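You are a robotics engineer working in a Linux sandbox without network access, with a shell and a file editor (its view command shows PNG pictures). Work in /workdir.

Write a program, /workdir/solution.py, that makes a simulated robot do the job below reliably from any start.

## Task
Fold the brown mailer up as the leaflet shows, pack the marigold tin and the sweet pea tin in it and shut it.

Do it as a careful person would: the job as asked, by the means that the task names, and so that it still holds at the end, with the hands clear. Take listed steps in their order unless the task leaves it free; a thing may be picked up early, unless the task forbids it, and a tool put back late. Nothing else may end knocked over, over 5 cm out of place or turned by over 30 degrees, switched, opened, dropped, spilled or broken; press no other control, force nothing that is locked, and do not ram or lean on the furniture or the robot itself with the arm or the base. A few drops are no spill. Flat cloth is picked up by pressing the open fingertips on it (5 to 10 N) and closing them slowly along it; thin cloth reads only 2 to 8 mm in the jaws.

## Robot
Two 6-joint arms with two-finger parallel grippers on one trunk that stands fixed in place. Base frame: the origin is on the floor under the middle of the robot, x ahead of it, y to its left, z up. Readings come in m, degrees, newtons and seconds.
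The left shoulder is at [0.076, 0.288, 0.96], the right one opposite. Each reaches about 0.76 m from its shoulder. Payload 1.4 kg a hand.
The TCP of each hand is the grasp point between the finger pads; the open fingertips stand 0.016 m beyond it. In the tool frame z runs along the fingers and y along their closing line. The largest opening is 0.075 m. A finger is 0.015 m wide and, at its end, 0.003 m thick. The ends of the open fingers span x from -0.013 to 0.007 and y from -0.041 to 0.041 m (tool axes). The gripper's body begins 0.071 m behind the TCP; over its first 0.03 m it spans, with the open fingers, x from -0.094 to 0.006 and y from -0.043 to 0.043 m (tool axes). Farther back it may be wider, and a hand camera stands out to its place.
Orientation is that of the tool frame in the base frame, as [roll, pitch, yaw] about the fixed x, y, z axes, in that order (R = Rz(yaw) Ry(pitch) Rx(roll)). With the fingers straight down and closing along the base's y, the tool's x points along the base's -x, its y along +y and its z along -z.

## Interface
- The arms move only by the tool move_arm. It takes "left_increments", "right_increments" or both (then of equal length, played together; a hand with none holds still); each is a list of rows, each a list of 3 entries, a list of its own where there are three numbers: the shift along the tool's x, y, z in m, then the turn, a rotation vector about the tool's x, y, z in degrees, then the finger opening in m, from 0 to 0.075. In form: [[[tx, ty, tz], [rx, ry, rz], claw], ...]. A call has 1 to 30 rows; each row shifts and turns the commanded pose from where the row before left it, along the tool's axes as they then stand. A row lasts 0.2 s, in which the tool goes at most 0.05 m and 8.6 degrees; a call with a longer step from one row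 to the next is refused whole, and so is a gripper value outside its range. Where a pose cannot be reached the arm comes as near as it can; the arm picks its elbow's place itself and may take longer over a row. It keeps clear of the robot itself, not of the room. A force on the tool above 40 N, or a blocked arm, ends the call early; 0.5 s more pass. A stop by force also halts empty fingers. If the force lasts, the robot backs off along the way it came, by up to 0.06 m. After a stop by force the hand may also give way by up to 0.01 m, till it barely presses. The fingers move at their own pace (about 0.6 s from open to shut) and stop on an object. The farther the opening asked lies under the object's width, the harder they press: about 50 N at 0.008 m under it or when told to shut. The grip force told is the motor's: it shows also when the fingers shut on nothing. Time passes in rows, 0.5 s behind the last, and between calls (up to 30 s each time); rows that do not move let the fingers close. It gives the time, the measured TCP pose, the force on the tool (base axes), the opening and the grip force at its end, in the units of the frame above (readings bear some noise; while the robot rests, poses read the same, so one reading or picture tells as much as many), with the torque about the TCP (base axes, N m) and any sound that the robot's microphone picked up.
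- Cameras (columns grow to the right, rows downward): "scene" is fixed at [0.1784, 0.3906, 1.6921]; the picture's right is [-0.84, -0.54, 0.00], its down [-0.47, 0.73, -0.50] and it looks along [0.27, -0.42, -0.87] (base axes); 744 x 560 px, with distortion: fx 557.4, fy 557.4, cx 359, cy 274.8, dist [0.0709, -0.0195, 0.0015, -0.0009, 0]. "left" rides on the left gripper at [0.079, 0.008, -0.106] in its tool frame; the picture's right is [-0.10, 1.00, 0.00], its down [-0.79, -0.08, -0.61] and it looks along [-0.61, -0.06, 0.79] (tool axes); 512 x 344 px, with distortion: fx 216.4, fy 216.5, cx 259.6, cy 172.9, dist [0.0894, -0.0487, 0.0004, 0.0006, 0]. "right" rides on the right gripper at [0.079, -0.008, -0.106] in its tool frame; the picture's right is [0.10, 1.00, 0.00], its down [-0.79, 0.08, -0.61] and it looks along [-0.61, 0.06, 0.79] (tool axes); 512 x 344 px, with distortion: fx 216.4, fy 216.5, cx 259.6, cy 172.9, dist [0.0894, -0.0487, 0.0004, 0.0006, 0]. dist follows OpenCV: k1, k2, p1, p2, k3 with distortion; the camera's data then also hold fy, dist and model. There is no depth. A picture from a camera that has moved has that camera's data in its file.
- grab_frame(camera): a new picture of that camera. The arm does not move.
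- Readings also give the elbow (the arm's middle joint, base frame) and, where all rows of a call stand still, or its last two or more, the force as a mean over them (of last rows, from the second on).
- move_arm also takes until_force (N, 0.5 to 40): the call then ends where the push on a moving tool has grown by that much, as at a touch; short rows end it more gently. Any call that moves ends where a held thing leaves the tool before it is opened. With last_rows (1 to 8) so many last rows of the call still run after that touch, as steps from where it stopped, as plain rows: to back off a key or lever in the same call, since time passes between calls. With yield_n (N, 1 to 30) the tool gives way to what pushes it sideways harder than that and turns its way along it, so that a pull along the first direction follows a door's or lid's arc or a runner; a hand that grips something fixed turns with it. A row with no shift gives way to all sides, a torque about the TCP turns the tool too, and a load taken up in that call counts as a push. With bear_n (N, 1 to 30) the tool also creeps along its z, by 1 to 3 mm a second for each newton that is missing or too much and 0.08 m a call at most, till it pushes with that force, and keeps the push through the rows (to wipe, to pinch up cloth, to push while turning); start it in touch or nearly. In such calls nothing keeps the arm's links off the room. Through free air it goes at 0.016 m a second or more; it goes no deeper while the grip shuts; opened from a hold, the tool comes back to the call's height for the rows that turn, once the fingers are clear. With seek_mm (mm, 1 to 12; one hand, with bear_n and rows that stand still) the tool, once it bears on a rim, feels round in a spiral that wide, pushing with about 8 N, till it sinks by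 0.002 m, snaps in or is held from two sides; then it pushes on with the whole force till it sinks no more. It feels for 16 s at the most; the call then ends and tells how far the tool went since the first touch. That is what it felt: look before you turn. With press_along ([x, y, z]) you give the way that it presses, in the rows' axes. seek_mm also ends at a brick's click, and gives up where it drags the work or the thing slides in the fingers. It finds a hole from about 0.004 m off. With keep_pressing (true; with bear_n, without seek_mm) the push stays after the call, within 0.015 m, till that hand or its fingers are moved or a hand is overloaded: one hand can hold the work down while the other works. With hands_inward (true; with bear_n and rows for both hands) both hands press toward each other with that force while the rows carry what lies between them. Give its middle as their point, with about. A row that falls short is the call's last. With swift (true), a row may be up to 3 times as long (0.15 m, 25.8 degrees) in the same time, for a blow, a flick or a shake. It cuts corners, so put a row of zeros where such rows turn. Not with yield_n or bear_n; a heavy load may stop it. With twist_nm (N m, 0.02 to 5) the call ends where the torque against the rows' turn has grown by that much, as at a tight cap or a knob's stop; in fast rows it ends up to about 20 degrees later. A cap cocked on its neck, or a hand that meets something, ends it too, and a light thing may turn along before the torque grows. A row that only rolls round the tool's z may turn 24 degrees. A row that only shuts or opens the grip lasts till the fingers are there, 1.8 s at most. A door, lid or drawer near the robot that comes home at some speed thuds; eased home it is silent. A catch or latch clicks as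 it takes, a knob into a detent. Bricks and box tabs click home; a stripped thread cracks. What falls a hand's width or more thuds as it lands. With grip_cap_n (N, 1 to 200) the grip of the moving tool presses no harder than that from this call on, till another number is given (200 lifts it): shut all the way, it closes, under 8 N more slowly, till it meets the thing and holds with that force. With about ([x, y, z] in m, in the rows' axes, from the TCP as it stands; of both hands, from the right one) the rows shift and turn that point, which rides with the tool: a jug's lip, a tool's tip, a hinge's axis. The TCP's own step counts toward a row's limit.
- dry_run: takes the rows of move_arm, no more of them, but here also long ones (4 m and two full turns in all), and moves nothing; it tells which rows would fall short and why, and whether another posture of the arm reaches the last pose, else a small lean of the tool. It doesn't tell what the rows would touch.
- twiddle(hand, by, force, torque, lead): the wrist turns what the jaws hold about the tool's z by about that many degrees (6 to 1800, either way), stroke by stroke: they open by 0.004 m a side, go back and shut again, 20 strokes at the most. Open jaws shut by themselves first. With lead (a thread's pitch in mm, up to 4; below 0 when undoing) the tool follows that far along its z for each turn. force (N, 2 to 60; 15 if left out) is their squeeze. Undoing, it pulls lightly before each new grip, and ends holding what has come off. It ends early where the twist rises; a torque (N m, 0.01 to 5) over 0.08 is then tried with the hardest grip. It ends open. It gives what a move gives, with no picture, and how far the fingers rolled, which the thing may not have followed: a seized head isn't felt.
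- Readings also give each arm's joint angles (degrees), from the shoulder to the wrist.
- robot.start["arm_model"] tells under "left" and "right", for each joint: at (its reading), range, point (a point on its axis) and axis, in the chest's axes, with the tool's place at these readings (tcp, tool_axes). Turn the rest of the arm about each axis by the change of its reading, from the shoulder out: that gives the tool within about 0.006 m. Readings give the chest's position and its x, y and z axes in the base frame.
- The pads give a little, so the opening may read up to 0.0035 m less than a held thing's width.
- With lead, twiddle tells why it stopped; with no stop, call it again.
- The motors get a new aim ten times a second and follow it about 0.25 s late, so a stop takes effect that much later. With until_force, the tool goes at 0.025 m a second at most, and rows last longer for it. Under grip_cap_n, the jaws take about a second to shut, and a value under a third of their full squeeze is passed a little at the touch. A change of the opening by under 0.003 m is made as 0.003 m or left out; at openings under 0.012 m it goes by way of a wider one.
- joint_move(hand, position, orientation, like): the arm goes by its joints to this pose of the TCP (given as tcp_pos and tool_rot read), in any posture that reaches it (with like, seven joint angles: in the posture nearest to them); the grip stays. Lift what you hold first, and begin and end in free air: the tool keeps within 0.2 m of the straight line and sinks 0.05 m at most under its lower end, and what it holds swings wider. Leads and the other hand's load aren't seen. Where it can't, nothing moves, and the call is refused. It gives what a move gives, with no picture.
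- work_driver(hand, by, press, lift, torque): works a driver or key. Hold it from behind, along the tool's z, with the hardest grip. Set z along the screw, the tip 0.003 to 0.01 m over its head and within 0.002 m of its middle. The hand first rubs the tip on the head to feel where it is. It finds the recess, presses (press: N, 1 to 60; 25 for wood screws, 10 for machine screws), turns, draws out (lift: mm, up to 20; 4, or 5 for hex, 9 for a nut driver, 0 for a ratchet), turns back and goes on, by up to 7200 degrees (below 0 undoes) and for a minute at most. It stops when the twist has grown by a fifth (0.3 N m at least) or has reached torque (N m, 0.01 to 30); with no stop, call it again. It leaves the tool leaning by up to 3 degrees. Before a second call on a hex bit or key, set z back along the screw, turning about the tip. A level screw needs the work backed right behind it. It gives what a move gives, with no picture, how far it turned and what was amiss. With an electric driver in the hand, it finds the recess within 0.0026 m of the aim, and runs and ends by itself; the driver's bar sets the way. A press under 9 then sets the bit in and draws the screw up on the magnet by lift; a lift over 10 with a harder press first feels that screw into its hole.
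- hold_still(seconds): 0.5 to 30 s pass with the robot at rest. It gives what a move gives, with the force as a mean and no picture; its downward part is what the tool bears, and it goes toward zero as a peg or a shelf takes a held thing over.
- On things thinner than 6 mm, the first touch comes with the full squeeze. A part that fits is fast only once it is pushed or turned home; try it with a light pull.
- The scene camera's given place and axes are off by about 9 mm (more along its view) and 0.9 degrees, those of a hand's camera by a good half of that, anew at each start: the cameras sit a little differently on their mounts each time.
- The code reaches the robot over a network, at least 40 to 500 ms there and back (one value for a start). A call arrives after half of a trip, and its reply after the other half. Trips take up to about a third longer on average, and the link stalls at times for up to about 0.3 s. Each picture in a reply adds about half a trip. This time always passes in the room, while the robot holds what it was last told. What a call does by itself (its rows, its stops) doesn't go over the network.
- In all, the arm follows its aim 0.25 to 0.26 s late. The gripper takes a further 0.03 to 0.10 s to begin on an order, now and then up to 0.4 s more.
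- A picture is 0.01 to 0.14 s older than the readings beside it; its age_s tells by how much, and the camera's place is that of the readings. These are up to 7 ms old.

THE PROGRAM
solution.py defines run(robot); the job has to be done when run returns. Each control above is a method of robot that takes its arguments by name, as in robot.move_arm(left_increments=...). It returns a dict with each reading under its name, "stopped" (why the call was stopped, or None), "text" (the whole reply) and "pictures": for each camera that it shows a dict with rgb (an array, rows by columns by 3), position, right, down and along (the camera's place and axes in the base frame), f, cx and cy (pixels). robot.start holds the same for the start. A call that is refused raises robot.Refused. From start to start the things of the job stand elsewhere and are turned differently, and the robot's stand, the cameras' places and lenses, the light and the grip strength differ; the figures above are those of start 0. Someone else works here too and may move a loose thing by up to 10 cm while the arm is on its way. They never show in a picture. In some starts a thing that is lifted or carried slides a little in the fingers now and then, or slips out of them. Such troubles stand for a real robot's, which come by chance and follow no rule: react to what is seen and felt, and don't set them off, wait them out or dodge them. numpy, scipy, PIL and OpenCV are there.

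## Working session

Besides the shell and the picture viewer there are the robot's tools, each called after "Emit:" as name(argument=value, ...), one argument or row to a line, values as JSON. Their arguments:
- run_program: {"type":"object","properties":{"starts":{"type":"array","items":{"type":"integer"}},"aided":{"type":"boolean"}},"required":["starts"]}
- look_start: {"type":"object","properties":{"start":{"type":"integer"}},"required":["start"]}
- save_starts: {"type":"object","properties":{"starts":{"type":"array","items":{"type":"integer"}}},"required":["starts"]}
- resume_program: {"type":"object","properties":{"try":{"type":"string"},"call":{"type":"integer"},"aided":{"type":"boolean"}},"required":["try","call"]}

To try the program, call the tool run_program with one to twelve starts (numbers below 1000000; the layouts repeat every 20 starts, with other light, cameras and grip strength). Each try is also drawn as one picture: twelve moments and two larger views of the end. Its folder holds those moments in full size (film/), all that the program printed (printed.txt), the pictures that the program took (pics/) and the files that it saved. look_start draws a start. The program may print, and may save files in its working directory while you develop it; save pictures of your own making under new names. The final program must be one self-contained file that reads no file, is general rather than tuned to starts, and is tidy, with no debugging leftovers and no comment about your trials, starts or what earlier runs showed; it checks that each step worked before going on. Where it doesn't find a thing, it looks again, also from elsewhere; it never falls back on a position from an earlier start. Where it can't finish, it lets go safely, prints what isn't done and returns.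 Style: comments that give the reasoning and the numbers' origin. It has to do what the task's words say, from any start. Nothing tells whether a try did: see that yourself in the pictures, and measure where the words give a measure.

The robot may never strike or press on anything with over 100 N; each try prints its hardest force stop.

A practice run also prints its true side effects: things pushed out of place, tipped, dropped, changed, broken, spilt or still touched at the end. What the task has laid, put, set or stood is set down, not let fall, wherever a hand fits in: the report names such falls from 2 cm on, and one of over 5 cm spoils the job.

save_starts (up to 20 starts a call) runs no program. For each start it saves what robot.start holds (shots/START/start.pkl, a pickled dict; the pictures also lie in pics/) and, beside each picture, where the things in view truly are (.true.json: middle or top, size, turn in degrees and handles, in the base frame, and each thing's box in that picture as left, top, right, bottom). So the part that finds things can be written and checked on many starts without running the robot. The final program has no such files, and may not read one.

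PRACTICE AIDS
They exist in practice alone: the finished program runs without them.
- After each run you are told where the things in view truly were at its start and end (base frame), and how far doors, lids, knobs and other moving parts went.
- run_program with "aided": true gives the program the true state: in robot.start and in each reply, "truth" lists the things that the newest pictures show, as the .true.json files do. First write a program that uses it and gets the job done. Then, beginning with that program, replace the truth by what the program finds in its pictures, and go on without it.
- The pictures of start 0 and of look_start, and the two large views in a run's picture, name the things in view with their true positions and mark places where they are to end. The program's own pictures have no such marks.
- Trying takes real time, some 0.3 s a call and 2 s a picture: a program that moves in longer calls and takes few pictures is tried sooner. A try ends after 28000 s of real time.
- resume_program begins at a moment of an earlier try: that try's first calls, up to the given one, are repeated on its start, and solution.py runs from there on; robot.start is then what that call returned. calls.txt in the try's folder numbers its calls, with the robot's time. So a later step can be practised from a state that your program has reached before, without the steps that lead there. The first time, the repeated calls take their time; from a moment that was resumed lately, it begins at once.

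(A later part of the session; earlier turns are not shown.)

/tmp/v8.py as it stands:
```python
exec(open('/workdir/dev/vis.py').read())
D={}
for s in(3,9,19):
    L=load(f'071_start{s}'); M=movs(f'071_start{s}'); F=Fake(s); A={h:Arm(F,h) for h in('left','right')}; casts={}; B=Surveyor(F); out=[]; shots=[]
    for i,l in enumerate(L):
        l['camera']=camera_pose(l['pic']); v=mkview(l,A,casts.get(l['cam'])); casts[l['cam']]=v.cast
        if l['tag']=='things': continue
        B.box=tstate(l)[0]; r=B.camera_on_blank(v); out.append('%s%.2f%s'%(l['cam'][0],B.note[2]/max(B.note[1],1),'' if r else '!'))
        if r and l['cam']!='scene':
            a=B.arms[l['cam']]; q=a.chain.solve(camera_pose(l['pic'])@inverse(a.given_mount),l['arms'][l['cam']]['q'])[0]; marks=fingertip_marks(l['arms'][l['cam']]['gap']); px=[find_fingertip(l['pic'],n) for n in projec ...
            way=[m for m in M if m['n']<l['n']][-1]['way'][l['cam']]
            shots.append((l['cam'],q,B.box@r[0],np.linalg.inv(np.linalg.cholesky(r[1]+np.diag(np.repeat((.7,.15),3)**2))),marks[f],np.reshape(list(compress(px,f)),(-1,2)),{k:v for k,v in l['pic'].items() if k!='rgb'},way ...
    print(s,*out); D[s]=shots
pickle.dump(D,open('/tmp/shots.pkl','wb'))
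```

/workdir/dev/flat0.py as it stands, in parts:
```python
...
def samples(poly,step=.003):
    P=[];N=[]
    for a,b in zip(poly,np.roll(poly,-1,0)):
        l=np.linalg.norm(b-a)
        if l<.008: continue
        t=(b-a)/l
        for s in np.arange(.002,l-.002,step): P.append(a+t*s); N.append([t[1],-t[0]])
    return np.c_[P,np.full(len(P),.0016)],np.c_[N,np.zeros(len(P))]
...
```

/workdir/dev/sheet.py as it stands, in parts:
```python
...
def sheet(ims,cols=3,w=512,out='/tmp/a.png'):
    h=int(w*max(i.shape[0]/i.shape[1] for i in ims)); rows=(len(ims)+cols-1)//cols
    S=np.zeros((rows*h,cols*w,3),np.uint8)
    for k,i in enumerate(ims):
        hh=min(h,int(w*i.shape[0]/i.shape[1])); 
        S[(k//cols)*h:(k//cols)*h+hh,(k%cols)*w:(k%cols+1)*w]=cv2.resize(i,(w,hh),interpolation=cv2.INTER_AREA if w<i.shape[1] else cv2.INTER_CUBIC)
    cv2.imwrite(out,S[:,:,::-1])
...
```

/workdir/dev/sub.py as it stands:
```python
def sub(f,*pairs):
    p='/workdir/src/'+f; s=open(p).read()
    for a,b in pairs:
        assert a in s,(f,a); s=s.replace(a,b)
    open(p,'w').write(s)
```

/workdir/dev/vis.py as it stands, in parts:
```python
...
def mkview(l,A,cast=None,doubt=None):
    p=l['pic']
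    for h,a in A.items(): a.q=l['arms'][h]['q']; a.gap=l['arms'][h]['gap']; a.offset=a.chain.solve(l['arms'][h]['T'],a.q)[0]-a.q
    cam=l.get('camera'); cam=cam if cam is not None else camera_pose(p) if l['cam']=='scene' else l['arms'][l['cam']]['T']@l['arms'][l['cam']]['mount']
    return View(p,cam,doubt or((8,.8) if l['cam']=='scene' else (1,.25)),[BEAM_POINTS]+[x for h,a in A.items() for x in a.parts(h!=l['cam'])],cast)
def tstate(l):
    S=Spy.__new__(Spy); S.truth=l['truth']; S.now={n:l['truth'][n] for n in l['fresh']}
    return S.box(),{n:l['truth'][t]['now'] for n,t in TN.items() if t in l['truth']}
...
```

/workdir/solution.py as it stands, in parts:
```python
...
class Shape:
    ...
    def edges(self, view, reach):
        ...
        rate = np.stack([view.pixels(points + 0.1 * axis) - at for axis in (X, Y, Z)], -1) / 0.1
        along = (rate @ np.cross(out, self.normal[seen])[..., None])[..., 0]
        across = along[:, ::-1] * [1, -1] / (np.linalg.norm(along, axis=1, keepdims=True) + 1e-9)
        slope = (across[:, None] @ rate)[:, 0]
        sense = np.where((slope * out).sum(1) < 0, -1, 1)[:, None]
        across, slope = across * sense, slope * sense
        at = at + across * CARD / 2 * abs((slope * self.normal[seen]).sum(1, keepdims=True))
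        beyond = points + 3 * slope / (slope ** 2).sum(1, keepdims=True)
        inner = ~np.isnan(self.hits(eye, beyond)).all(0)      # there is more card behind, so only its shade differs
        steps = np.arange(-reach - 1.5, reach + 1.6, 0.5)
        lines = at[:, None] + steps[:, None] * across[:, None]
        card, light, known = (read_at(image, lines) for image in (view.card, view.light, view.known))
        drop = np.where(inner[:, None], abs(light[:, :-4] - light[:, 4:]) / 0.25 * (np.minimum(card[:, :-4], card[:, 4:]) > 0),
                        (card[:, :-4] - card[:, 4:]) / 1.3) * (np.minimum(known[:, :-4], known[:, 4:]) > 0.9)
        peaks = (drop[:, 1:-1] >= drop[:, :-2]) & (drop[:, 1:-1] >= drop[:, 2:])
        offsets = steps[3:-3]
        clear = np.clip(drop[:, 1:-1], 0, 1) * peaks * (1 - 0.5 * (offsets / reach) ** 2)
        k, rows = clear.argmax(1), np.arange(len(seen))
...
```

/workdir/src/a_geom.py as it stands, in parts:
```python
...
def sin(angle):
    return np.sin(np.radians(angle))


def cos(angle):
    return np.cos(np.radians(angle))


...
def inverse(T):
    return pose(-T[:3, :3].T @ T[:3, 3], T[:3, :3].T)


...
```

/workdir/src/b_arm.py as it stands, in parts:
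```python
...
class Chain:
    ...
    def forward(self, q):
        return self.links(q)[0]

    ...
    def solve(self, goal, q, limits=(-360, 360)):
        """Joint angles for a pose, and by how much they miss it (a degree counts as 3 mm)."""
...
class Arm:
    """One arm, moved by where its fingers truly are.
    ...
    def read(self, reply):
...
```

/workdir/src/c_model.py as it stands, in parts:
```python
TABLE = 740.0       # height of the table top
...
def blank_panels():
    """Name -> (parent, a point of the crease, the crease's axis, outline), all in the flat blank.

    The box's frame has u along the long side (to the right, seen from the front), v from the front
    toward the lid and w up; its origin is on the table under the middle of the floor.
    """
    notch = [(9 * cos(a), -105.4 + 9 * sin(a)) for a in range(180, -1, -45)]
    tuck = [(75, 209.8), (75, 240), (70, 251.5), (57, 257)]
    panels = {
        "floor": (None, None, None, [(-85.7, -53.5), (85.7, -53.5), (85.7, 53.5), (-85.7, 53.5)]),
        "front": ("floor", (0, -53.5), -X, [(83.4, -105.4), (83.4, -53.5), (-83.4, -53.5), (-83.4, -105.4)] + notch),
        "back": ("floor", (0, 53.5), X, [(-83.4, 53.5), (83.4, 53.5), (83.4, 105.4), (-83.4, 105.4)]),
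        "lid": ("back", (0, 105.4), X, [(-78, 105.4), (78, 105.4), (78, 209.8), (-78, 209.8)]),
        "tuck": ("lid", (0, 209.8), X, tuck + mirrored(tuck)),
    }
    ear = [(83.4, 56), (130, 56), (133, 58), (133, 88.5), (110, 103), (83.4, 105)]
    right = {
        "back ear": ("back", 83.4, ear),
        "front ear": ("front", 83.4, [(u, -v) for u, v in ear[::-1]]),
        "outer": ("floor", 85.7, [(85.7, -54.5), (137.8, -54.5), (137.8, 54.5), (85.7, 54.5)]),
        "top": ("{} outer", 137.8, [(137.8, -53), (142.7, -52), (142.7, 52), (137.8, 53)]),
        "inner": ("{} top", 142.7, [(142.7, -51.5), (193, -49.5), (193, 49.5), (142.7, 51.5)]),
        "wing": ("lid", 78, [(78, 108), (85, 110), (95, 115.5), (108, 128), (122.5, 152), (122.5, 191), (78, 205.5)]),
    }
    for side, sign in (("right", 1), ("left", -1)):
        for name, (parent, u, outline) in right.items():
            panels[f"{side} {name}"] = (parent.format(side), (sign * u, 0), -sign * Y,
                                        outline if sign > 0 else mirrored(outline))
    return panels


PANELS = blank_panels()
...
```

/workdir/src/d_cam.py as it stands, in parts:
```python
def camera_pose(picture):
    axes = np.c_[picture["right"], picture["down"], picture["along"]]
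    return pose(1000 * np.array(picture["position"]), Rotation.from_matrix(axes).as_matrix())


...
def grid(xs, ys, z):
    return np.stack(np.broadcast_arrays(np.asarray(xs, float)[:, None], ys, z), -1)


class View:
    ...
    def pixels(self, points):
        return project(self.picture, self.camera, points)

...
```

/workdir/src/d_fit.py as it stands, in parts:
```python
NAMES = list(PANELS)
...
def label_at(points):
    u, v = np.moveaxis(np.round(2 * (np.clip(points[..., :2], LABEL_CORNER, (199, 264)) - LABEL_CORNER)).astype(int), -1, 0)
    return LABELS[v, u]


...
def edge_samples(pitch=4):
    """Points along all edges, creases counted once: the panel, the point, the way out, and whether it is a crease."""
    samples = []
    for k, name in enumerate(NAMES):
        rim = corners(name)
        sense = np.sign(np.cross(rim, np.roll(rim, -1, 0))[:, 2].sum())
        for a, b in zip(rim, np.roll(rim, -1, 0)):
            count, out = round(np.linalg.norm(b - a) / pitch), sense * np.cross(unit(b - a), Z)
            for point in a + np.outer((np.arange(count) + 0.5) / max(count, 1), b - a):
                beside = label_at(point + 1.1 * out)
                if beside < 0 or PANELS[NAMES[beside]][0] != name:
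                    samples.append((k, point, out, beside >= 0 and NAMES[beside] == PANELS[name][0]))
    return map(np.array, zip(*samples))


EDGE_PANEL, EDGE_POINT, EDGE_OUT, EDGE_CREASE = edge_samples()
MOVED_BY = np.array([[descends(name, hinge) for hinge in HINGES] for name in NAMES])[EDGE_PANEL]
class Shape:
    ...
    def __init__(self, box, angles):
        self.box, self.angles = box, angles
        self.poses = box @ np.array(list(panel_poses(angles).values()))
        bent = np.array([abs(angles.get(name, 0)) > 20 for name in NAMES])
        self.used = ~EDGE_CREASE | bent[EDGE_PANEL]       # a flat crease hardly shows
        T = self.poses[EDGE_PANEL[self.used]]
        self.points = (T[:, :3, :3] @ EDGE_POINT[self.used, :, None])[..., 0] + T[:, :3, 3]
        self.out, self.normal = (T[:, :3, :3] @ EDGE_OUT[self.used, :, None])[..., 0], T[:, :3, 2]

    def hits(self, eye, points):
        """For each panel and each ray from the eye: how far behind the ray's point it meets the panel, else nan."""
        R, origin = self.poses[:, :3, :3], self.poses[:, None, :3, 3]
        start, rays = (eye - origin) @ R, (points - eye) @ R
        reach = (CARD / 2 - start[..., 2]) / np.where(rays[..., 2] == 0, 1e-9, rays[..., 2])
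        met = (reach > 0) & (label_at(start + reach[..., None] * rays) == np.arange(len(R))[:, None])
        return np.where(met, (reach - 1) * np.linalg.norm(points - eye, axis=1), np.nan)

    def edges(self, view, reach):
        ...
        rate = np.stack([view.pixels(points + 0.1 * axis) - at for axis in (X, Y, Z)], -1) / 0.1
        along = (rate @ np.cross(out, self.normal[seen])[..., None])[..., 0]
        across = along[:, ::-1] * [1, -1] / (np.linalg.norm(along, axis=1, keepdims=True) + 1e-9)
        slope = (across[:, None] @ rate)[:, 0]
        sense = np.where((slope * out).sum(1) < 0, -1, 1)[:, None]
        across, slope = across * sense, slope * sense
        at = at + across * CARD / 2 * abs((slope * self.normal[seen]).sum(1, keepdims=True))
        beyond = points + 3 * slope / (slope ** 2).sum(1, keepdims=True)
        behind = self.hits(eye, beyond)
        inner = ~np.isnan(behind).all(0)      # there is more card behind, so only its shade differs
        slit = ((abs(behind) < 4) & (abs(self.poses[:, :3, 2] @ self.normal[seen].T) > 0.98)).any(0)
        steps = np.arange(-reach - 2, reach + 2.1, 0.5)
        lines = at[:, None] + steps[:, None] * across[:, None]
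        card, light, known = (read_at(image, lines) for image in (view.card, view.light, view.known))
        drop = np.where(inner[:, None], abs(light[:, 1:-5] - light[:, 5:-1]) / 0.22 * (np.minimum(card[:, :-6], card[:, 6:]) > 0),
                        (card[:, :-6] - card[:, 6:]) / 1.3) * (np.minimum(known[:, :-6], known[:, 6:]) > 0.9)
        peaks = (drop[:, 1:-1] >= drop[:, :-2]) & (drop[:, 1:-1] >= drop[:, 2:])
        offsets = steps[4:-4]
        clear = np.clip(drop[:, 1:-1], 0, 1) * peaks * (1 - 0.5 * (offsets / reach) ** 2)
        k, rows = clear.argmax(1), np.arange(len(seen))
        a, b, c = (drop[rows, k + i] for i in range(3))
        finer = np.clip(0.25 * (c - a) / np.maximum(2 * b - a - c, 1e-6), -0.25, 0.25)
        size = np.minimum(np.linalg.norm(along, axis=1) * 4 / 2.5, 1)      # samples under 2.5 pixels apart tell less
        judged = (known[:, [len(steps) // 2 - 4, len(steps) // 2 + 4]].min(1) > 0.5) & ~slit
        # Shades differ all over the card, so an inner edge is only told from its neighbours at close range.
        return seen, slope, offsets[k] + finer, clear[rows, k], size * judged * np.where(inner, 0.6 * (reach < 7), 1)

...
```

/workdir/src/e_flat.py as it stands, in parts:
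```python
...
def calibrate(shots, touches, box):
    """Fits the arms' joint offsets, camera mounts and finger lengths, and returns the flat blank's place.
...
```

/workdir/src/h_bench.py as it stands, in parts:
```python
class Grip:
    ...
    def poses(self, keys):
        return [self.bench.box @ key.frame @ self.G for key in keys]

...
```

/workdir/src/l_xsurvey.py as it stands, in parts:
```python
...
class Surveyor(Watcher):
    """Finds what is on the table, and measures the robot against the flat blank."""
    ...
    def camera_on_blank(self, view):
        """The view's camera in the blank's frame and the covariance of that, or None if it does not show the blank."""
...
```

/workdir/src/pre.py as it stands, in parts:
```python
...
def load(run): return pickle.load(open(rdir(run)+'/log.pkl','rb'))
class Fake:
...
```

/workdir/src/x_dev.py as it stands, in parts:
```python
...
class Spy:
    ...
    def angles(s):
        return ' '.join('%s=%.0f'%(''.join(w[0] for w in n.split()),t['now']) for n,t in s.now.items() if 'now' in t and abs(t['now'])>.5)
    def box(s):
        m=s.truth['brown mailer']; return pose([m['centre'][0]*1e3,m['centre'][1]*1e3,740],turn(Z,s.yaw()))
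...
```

View /tmp/a.png

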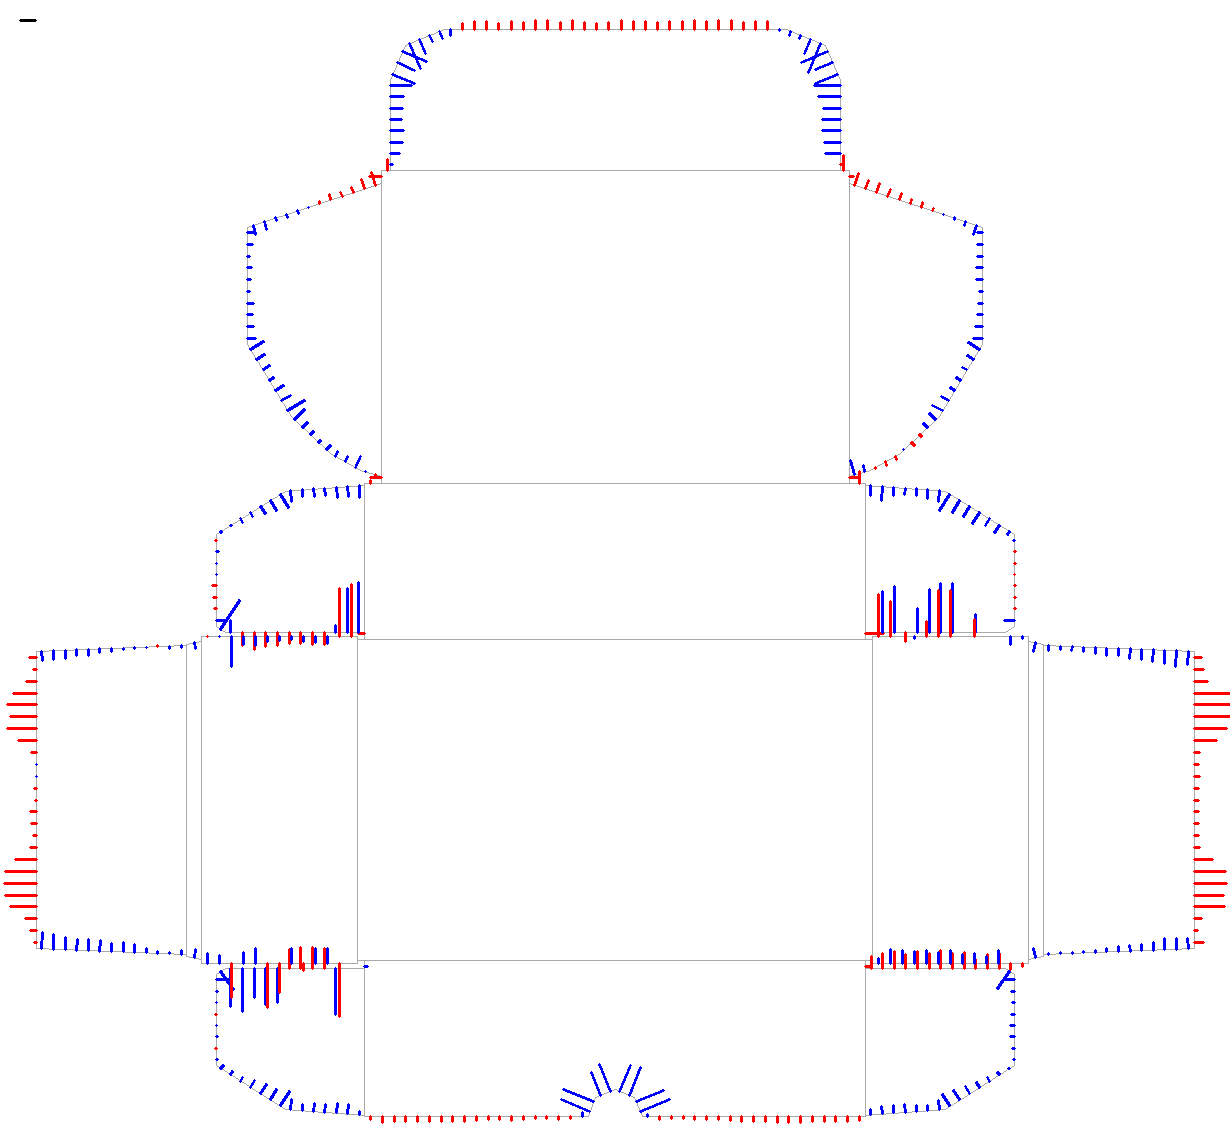

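```bash
cd /workdir; python3 - <<'E'
exec(open('/workdir/dev/sub.py').read())
sub('c_model.py',('(9 * cos(a), -105.4 + 9 * sin(a)) for a in range(180, -1, -45)','(11 * cos(a), -105.4 + 11 * sin(a)) for a in range(180, -1, -36)'),
('[(75, 209.8), (75, 240), (70, 251.5), (57, 257)]','[(74.4, 209.8), (73.9, 238), (68.6, 250.5), (57, 257)]'),
('[(83.4, 56), (130, 56), (133, 58), (133, 88.5), (110, 103), (83.4, 105)]','[(83.4, 55.3), (132.8, 55.3), (132.8, 88.3), (109.6, 102), (83.4, 104.4)]'),
('[(142.7, -51.5), (193, -49.5), (193, 49.5), (142.7, 51.5)]','[(u, -v) for u, v in inner] + inner[::-1]'),
('    right = {\n','    inner = [(142.7, 51.3), (193, 48.6), (193, 38), (195.2, 36), (195.2, 20), (193, 18)]\n    right = {\n'),
('(108, 128), (122.5, 152), (122.5, 191), (78, 205.5)','(107.3, 128.3), (122, 152.5), (122.1, 190.7), (78, 206.2)'),
('[(85.7, -54.5), (137.8, -54.5), (137.8, 54.5), (85.7, 54.5)]','[(85.7, -54.2), (137.8, -54.2), (137.8, 54.2), (85.7, 54.2)]'))
sub('d_fit.py',('the way out, and whether it is a crease','the way out, and the panel next to it'),
('''                beside = label_at(point + 1.1 * out)
                if beside < 0 or PANELS[NAMES[beside]][0] != name:
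                    samples.append((k, point, out, beside >= 0 and NAMES[beside] == PANELS[name][0]))''','''                beside = label_at(point + 2.5 * out)
                if beside < 0 or PANELS[NAMES[beside]][0] != name:
                    samples.append((k, point, out, beside))'''),('EDGE_OUT, EDGE_CREASE =','EDGE_OUT, EDGE_BESIDE ='),
('''        bent = np.array([abs(angles.get(name, 0)) > 20 for name in NAMES])
        self.used = ~EDGE_CREASE | bent[EDGE_PANEL]       # a flat crease hardly shows
''','''        level = self.poses[:, :3, 2] @ self.poses[:, :3, 2].T > cos(20)
        self.used = (EDGE_BESIDE < 0) | ~level[EDGE_PANEL, EDGE_BESIDE]       # a flat crease or slit hardly shows
'''),('''        behind = self.hits(eye, beyond)
        inner = ~np.isnan(behind).all(0)      # there is more card behind, so only its shade differs
        slit = ((abs(behind) < 4) & (abs(self.poses[:, :3, 2] @ self.normal[seen].T) > 0.98)).any(0)
''','''        inner = ~np.isnan(self.hits(eye, beyond)).all(0)      # there is more card behind, so only its shade differs
'''),("(known[:, [len(steps) // 2 - 4, len(steps) // 2 + 4]].min(1) > 0.5) & ~slit","known[:, [len(steps) // 2 - 4, len(steps) // 2 + 4]].min(1) > 0.5"))
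E
python3 /tmp/v10.py 2>&1 | head -4; python3 /tmp/v8.py; python3 /tmp/v9.py | cut -c1-130
```

```text
numpy/_core/fromnumeric.py:3860: RuntimeWarning: Mean of empty slice.
  return _methods._mean(a, axis=axis, dtype=dtype,
numpy/_core/_methods.py:144: RuntimeWarning: invalid value encountered in scalar divide
  ret = ret.dtype.type(ret / rcount)
3 s0.95 l0.92 s0.96 l0.90 l0.94 l0.96 l0.92 l0.94 l0.95 l0.93 l0.94 s0.95 r0.94 r0.95 r0.94 r0.93 r0.93 r0.94 r0.94 r0.94 s0.97
9 s0.88 l0.94 s0.84 l0.93 l0.93 l0.94 l0.91 l0.94 l0.96 l0.95 l0.90 s0.81 r0.95 r0.95 r0.95 r0.95 r0.94 r0.94 r0.92 r0.94 s0.95
19 s0.98 l0.95 s0.98 l0.97 l0.93 l0.97 l0.96 l0.75 l0.92 l0.92 l0.97 s0.97 r0.97 r0.97 r0.97 r0.97 r0.97 r0.98 r0.97 r0.97 s0.96
plain 3 l 9 90 [-0.6 -0.2  0.4  0.5 -2.6  0.5 -3.2 -0.6  5.4 -0.2  0.6  0.3] [-4.7 -4.2 -0.  -0.   0.  -0.3]
    [-0.5  0.3  0.  -0.  -0.7 -0.3] [-56.  27. 126.  76.  46.  14.] [1.7 1.8 1.8]
    [ 0.3  1.4  1.5 -0.6  0.   0. ] [-35.   7. 151.  17.  34.  56.] [1.2 1.5 1.1]
    [-0.6  1.3  0.6 -0.3  0.  -0.2] [ 18. -34. 153.  23.  85. -88.] [1.4 1.5 1.8]
    [-1.7  0.3 -0.9  0.5 -0.1 -0. ] [ 30.  11. 134.  12. 111.  88.] [1.5 1.5 1.6]
    [-0.8  0.4 -0.9  0.5 -0.2  0.1] [ 52.  32. 112.  36. 121. -94.] [1.4 1.2 0.7]
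    [-1.5 -2.8  1.3  0.4 -0.   0.1] [  9.  29. 106.  33.  65. -16.] [2.8 2.5 1.6]
    [ 2.1 -2.   0.4  0.4 -0.1 -0.1] [ 4. 55. 70. 72. 70. 67.] [1.7 1.6 0.8]
    [ 2.4 -4.2  0.3  0.7 -0.1 -0.1] [ 30.  51.  66.  76.  89. -87.] [2.5 2.9 0.9]
    [ 0.7 -1.6 -3.   0.6 -0.6  0.2] [ 36.  50.  67.  74. 118.  78.] [0.8 0.9 0.9]
plain 9 l 9 88 [-1.2 -0.   0.2  1.8 -2.3 -0.6 -2.3  2.6 -4.4  0.1 -0.2 -0.3] [-7.3 -1.9  0.  -0.   0.   0.1]
    [ 0.9 -0.1 -0.3  0.2 -0.5 -0.2] [-57.  27. 126.  75.  46.  14.] [1.2 1.3 1.6]
    [-0.9 -0.3  1.4  0.  -0.1  0.1] [-29.  -5. 147.  37.  43.  97.] [1.3 1.6 1.2]
    [-1.3  0.7 -0.2 -0.1  0.1  0.2] [ 15. -37. 148.  42.  81. -64.] [1.3 1.4 1.4]
    [-0.9 -0.1 -0.6  0.2  0.  -0.1] [ 35.  -3. 150.  10. 112.  95.] [0.9 1.  0.9]
    [-1.6  0.2 -1.8  0.2 -0.3  0.3] [ 59.  24. 125.  37. 118. -86.] [1.5 1.2 0.8]
    [-1.5 -2.1  1.1  0.4  0.   0. ] [ 10.  16. 128.  25.  66. -15.] [1.2 1.2 1. ]
    [-0.3 -0.7 -0.1  0.2 -0.1  0.1] [ 24.  17. 121.  39.  99.  91.] [0.9 1.  0.8]
    [ 1.6 -1.1  0.6  0.2 -0.2 -0.2] [-14.  38. 109.  58.  55.  75.] [1.1 1.3 0.9]
    [ 1.1 -0.4  0.1  0.4 -0.2  0.3] [ 25.  44.  84.  74.  77. -97.] [1.7 2.1 1. ]
plain 19 l 9 91 [-1.  -0.4  1.2  3.4  1.2  2.  -2.8 -0.4  4.5 -0.1  0.5  0.1] [-12.1  -2.   -0.   -0.    0.    1.2]
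    [-1.8  1.3 -1.5 -0.2 -0.8 -0. ] [-56.  28. 125.  76.  46.  14.] [1.4 2.8 2.1]
    [-0.4 -0.2  0.1  0.5 -0.4 -0.2] [ 52.  11. 145.   1. 142. -66.] [0.8 1.7 1. ]
    [ 0.9  2.8  0.1 -0.7 -0.1  0.4] [-38.  14. 153. -10.  29.  97.] [1.  1.5 1.2]
    [-0.3  0.5 -0.4  0.1 -0.5  0.2] [ 32.  62.  55.  69. 115. -52.] [1.1 1.3 0.8]
    [-2.2 -1.3 -1.5  0.5 -0.3  0. ] [  8.  26. 108.  29.  95.  99.] [2.4 1.1 1.6]
    [-5.9 -0.5 -3.6 -0.8 -0.4  0.7] [   3.    2.  143.   -3.   72. -101.] [5.9 3.6 3.8]
    [ 0.5 -0.9 -0.4 -0.  -0.2 -0.2] [-21.  60.  65.  71.  47.  64.] [1.2 1.1 0.9]
    [ 0.3 -1.3 -0.3 -0.  -0.3 -0.2] [-21.  60.  65.  71.  47.  65.] [1.1 1.1 0.9]
    [-0.3  1.8 -0.5 -0.2  0.2  0.3] [  2.  42.  82.  52.  64. -84.] [1.1 1.  0.9]
all 3 l 9 61 [-0.7 -0.1  0.9  0.8 -2.6  0.4 -3.1 -1.   5.9 -0.4  0.4  0.1] [-3.1 -4.7 -0.  -0.   0.  -0.1]
[-0.   0.1 -1.3  0.9 -1.   0.1] [-0.08, -0.06, -0.04, 0.07, 0.14, -0.07]
all 9 l 9 64 [-1.2 -0.2 -0.   1.9 -2.3 -0.6 -2.4  2.7 -4.3  0.1 -0.2 -0.4] [-6.8 -2.2  0.  -0.   0.   0.1]
[-0.   0.3  0.1  0.4 -0.1 -0.4] [-0.12, 0.04, 0.02, -0.03, 0.05, -0.13]
all 19 l 9 60 [-1.  -0.2  0.9  3.8  1.3  2.  -2.9 -0.4  5.3 -0.   0.3  0.1] [-10.2  -2.4  -0.    0.    0.    1.2]
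[ 0.   0.2 -0.6  0.  -1.5 -1.2] [-0.14, -0.02, -0.0, -0.18, 0.03, -0.07]
```

View /tmp/a.png

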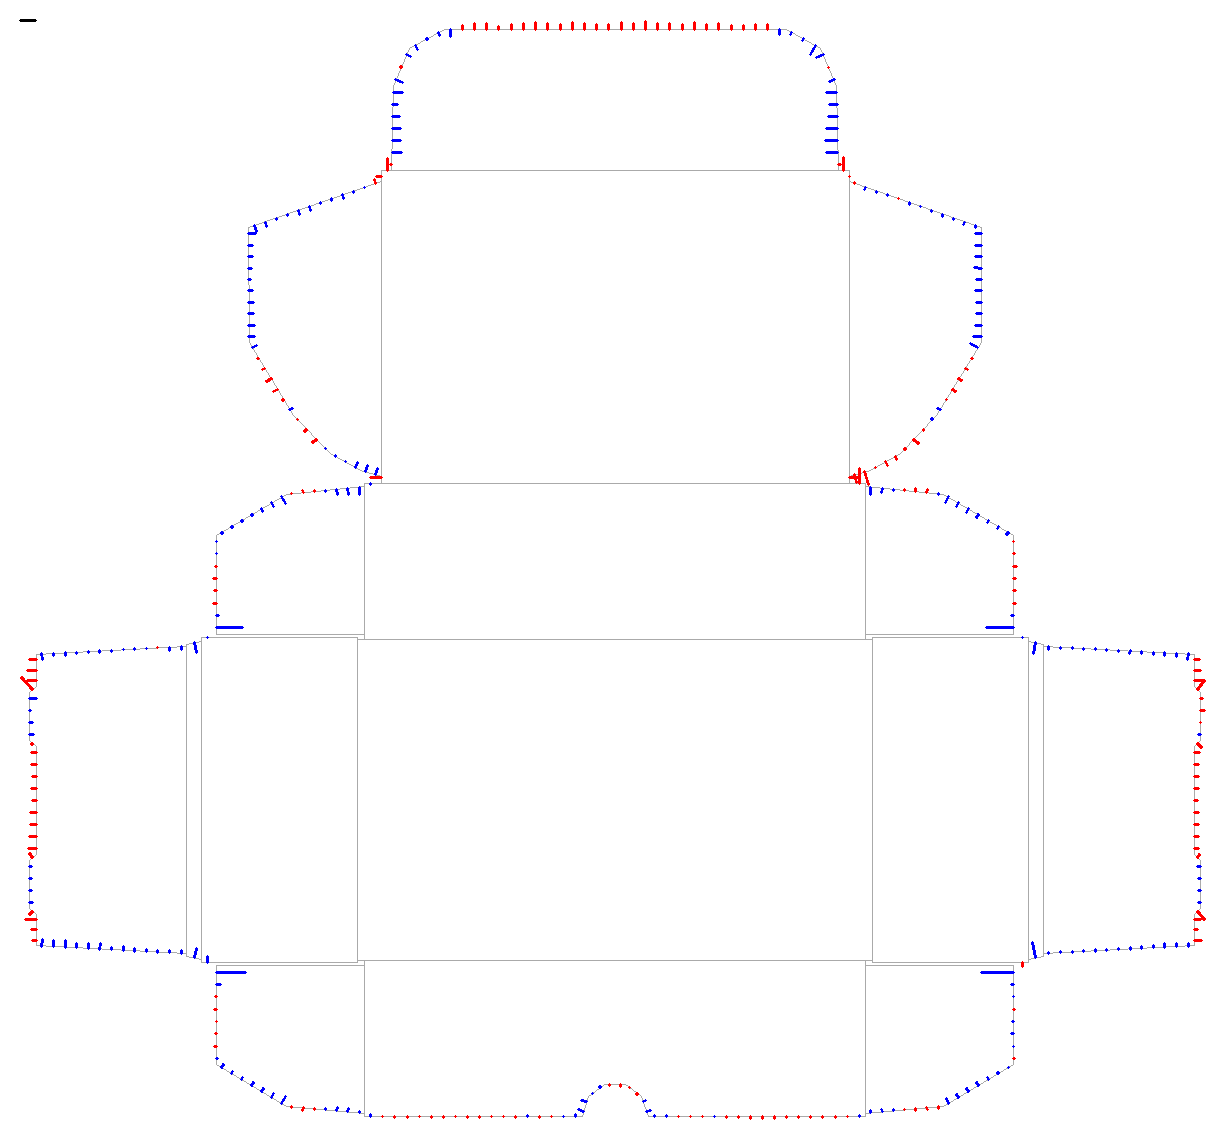

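```bash
cd /workdir; python3 - <<'E'
exec(open('/workdir/dev/sub.py').read())
sub('c_model.py',('[(74.4, 209.8), (73.9, 238), (68.6, 250.5), (57, 257)]','[(73.6, 209.8), (73.4, 238), (68.6, 250.5), (57, 257.4)]'),('(122, 152.5), (122.1, 190.7)','(121.7, 152.5), (121.7, 190.7)'),('(193, 48.6), (193, 38), (195.2, 36), (195.2, 20), (193, 18)','(193.3, 48.4), (193.3, 38.5), (195.1, 36.5), (195.1, 20), (193.3, 18)'))
E
cat > /tmp/v11.py <<'E'
exec(open('/workdir/dev/vis.py').read())
def things_views(s):
    L=load(f'071_start{s}'); F=Fake(s); B=Surveyor(F); A={h:Arm(F,h) for h in('left','right')}; casts={}; V=[]
    shots=[(B.arms[x[0]],x[1],inverse(tstate(L[5])[0])@x[2],*x[3:7]) for x in pickle.load(open('/tmp/shots.pkl','rb'))[s]]; B.box=calibrate(shots,[],tstate(L[5])[0])
    for l in L:
        a=B.arms.get(l['cam']); l['camera']=a.chain.forward(a.chain.solve(camera_pose(l['pic'])@inverse(a.given_mount),l['arms'][l['cam']]['q'])[0]+a.offset)@a.mount if a else camera_pose(l['pic'])
        v=mkview(l,A,casts.get(l['cam'])); casts[l['cam']]=v.cast; v.cam=l['cam']
        if l['cam']=='scene': r=B.camera_on_blank(copy(v)); v.camera=B.box@r[0] if r else v.camera
        V.append(v)
    return B,V,L
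def rect(v,z=TABLE):
    g=grid(np.arange(900,60,-2.5),np.arange(700,-500,-2.5),z); px=v.pixels(g); px[(g-v.camera[:3,3])@v.camera[:3,2]<20]=-9
    return cv2.remap(v.picture['rgb'],px.astype(np.float32),None,cv2.INTER_LINEAR)
if __name__=='__main__':
    ims=[]
    for s in(3,9,19):
        B,V,L=things_views(s); ims+=[rect(v) for v in (V[-5],V[-4],V[-3],V[-1])]
    sheet(ims,4,440)
E
python3 /tmp/v11.py
```

```text
(no output)
```

View /tmp/a.png

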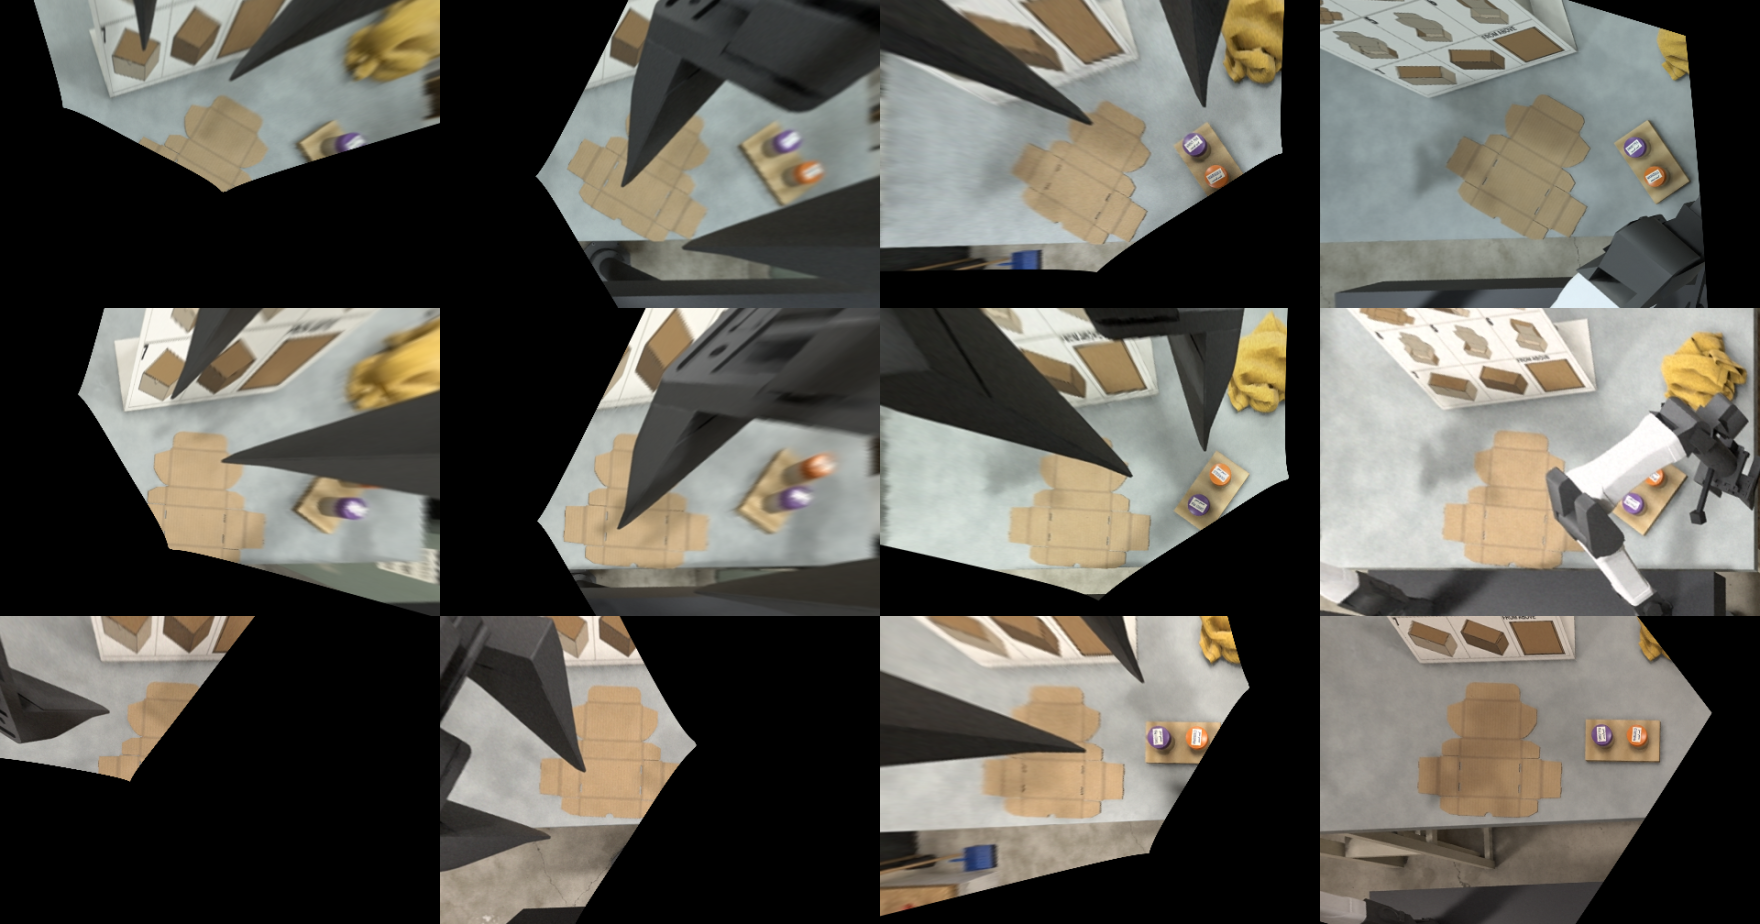

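```bash
cd /workdir; ls; wc -l src/*.py dev/*.py; cat mk.sh
```

```text
ck.py
dev
mk.sh
mock.py
mockpre.txt
old
pics
runs
shots
solution.py
src
start0
    96 src/a_geom.py
    65 src/a_hand.py
   262 src/b_arm.py
    96 src/c_model.py
    77 src/d_cam.py
   166 src/d_fit.py
    47 src/e_flat.py
   202 src/f_plan.py
   281 src/g_strokes.py
   122 src/h_bench.py
    53 src/i_steps.py
    47 src/l_watch.py
    85 src/l_xsurvey.py
   106 src/m_mover.py
   102 src/n_job.py
    16 src/pre.py
    22 src/t1.py
    28 src/t2.py
    12 src/t3.py
    10 src/t4.py
    17 src/t5.py
    43 src/x_dev.py
     1 src/y_ck.py
    40 src/z1.py
    71 src/z2.py
    58 dev/base0.py
    12 dev/cam.py
    18 dev/e1.py
    13 dev/e2.py
    61 dev/e3.py
    22 dev/e3r.py
    19 dev/e4r.py
    20 dev/e5r.py
    30 dev/e6r.py
    41 dev/flat0.py
    58 dev/kin.py
    48 dev/mockbot.py
     5 dev/pre.py
    21 dev/sheet.py
     5 dev/sub.py
    22 dev/vis.py
  2520 total
#!/bin/bash
cd /workdir/src; cat [a-w]_*.py x_dev.py "$@" > ../solution.py
```

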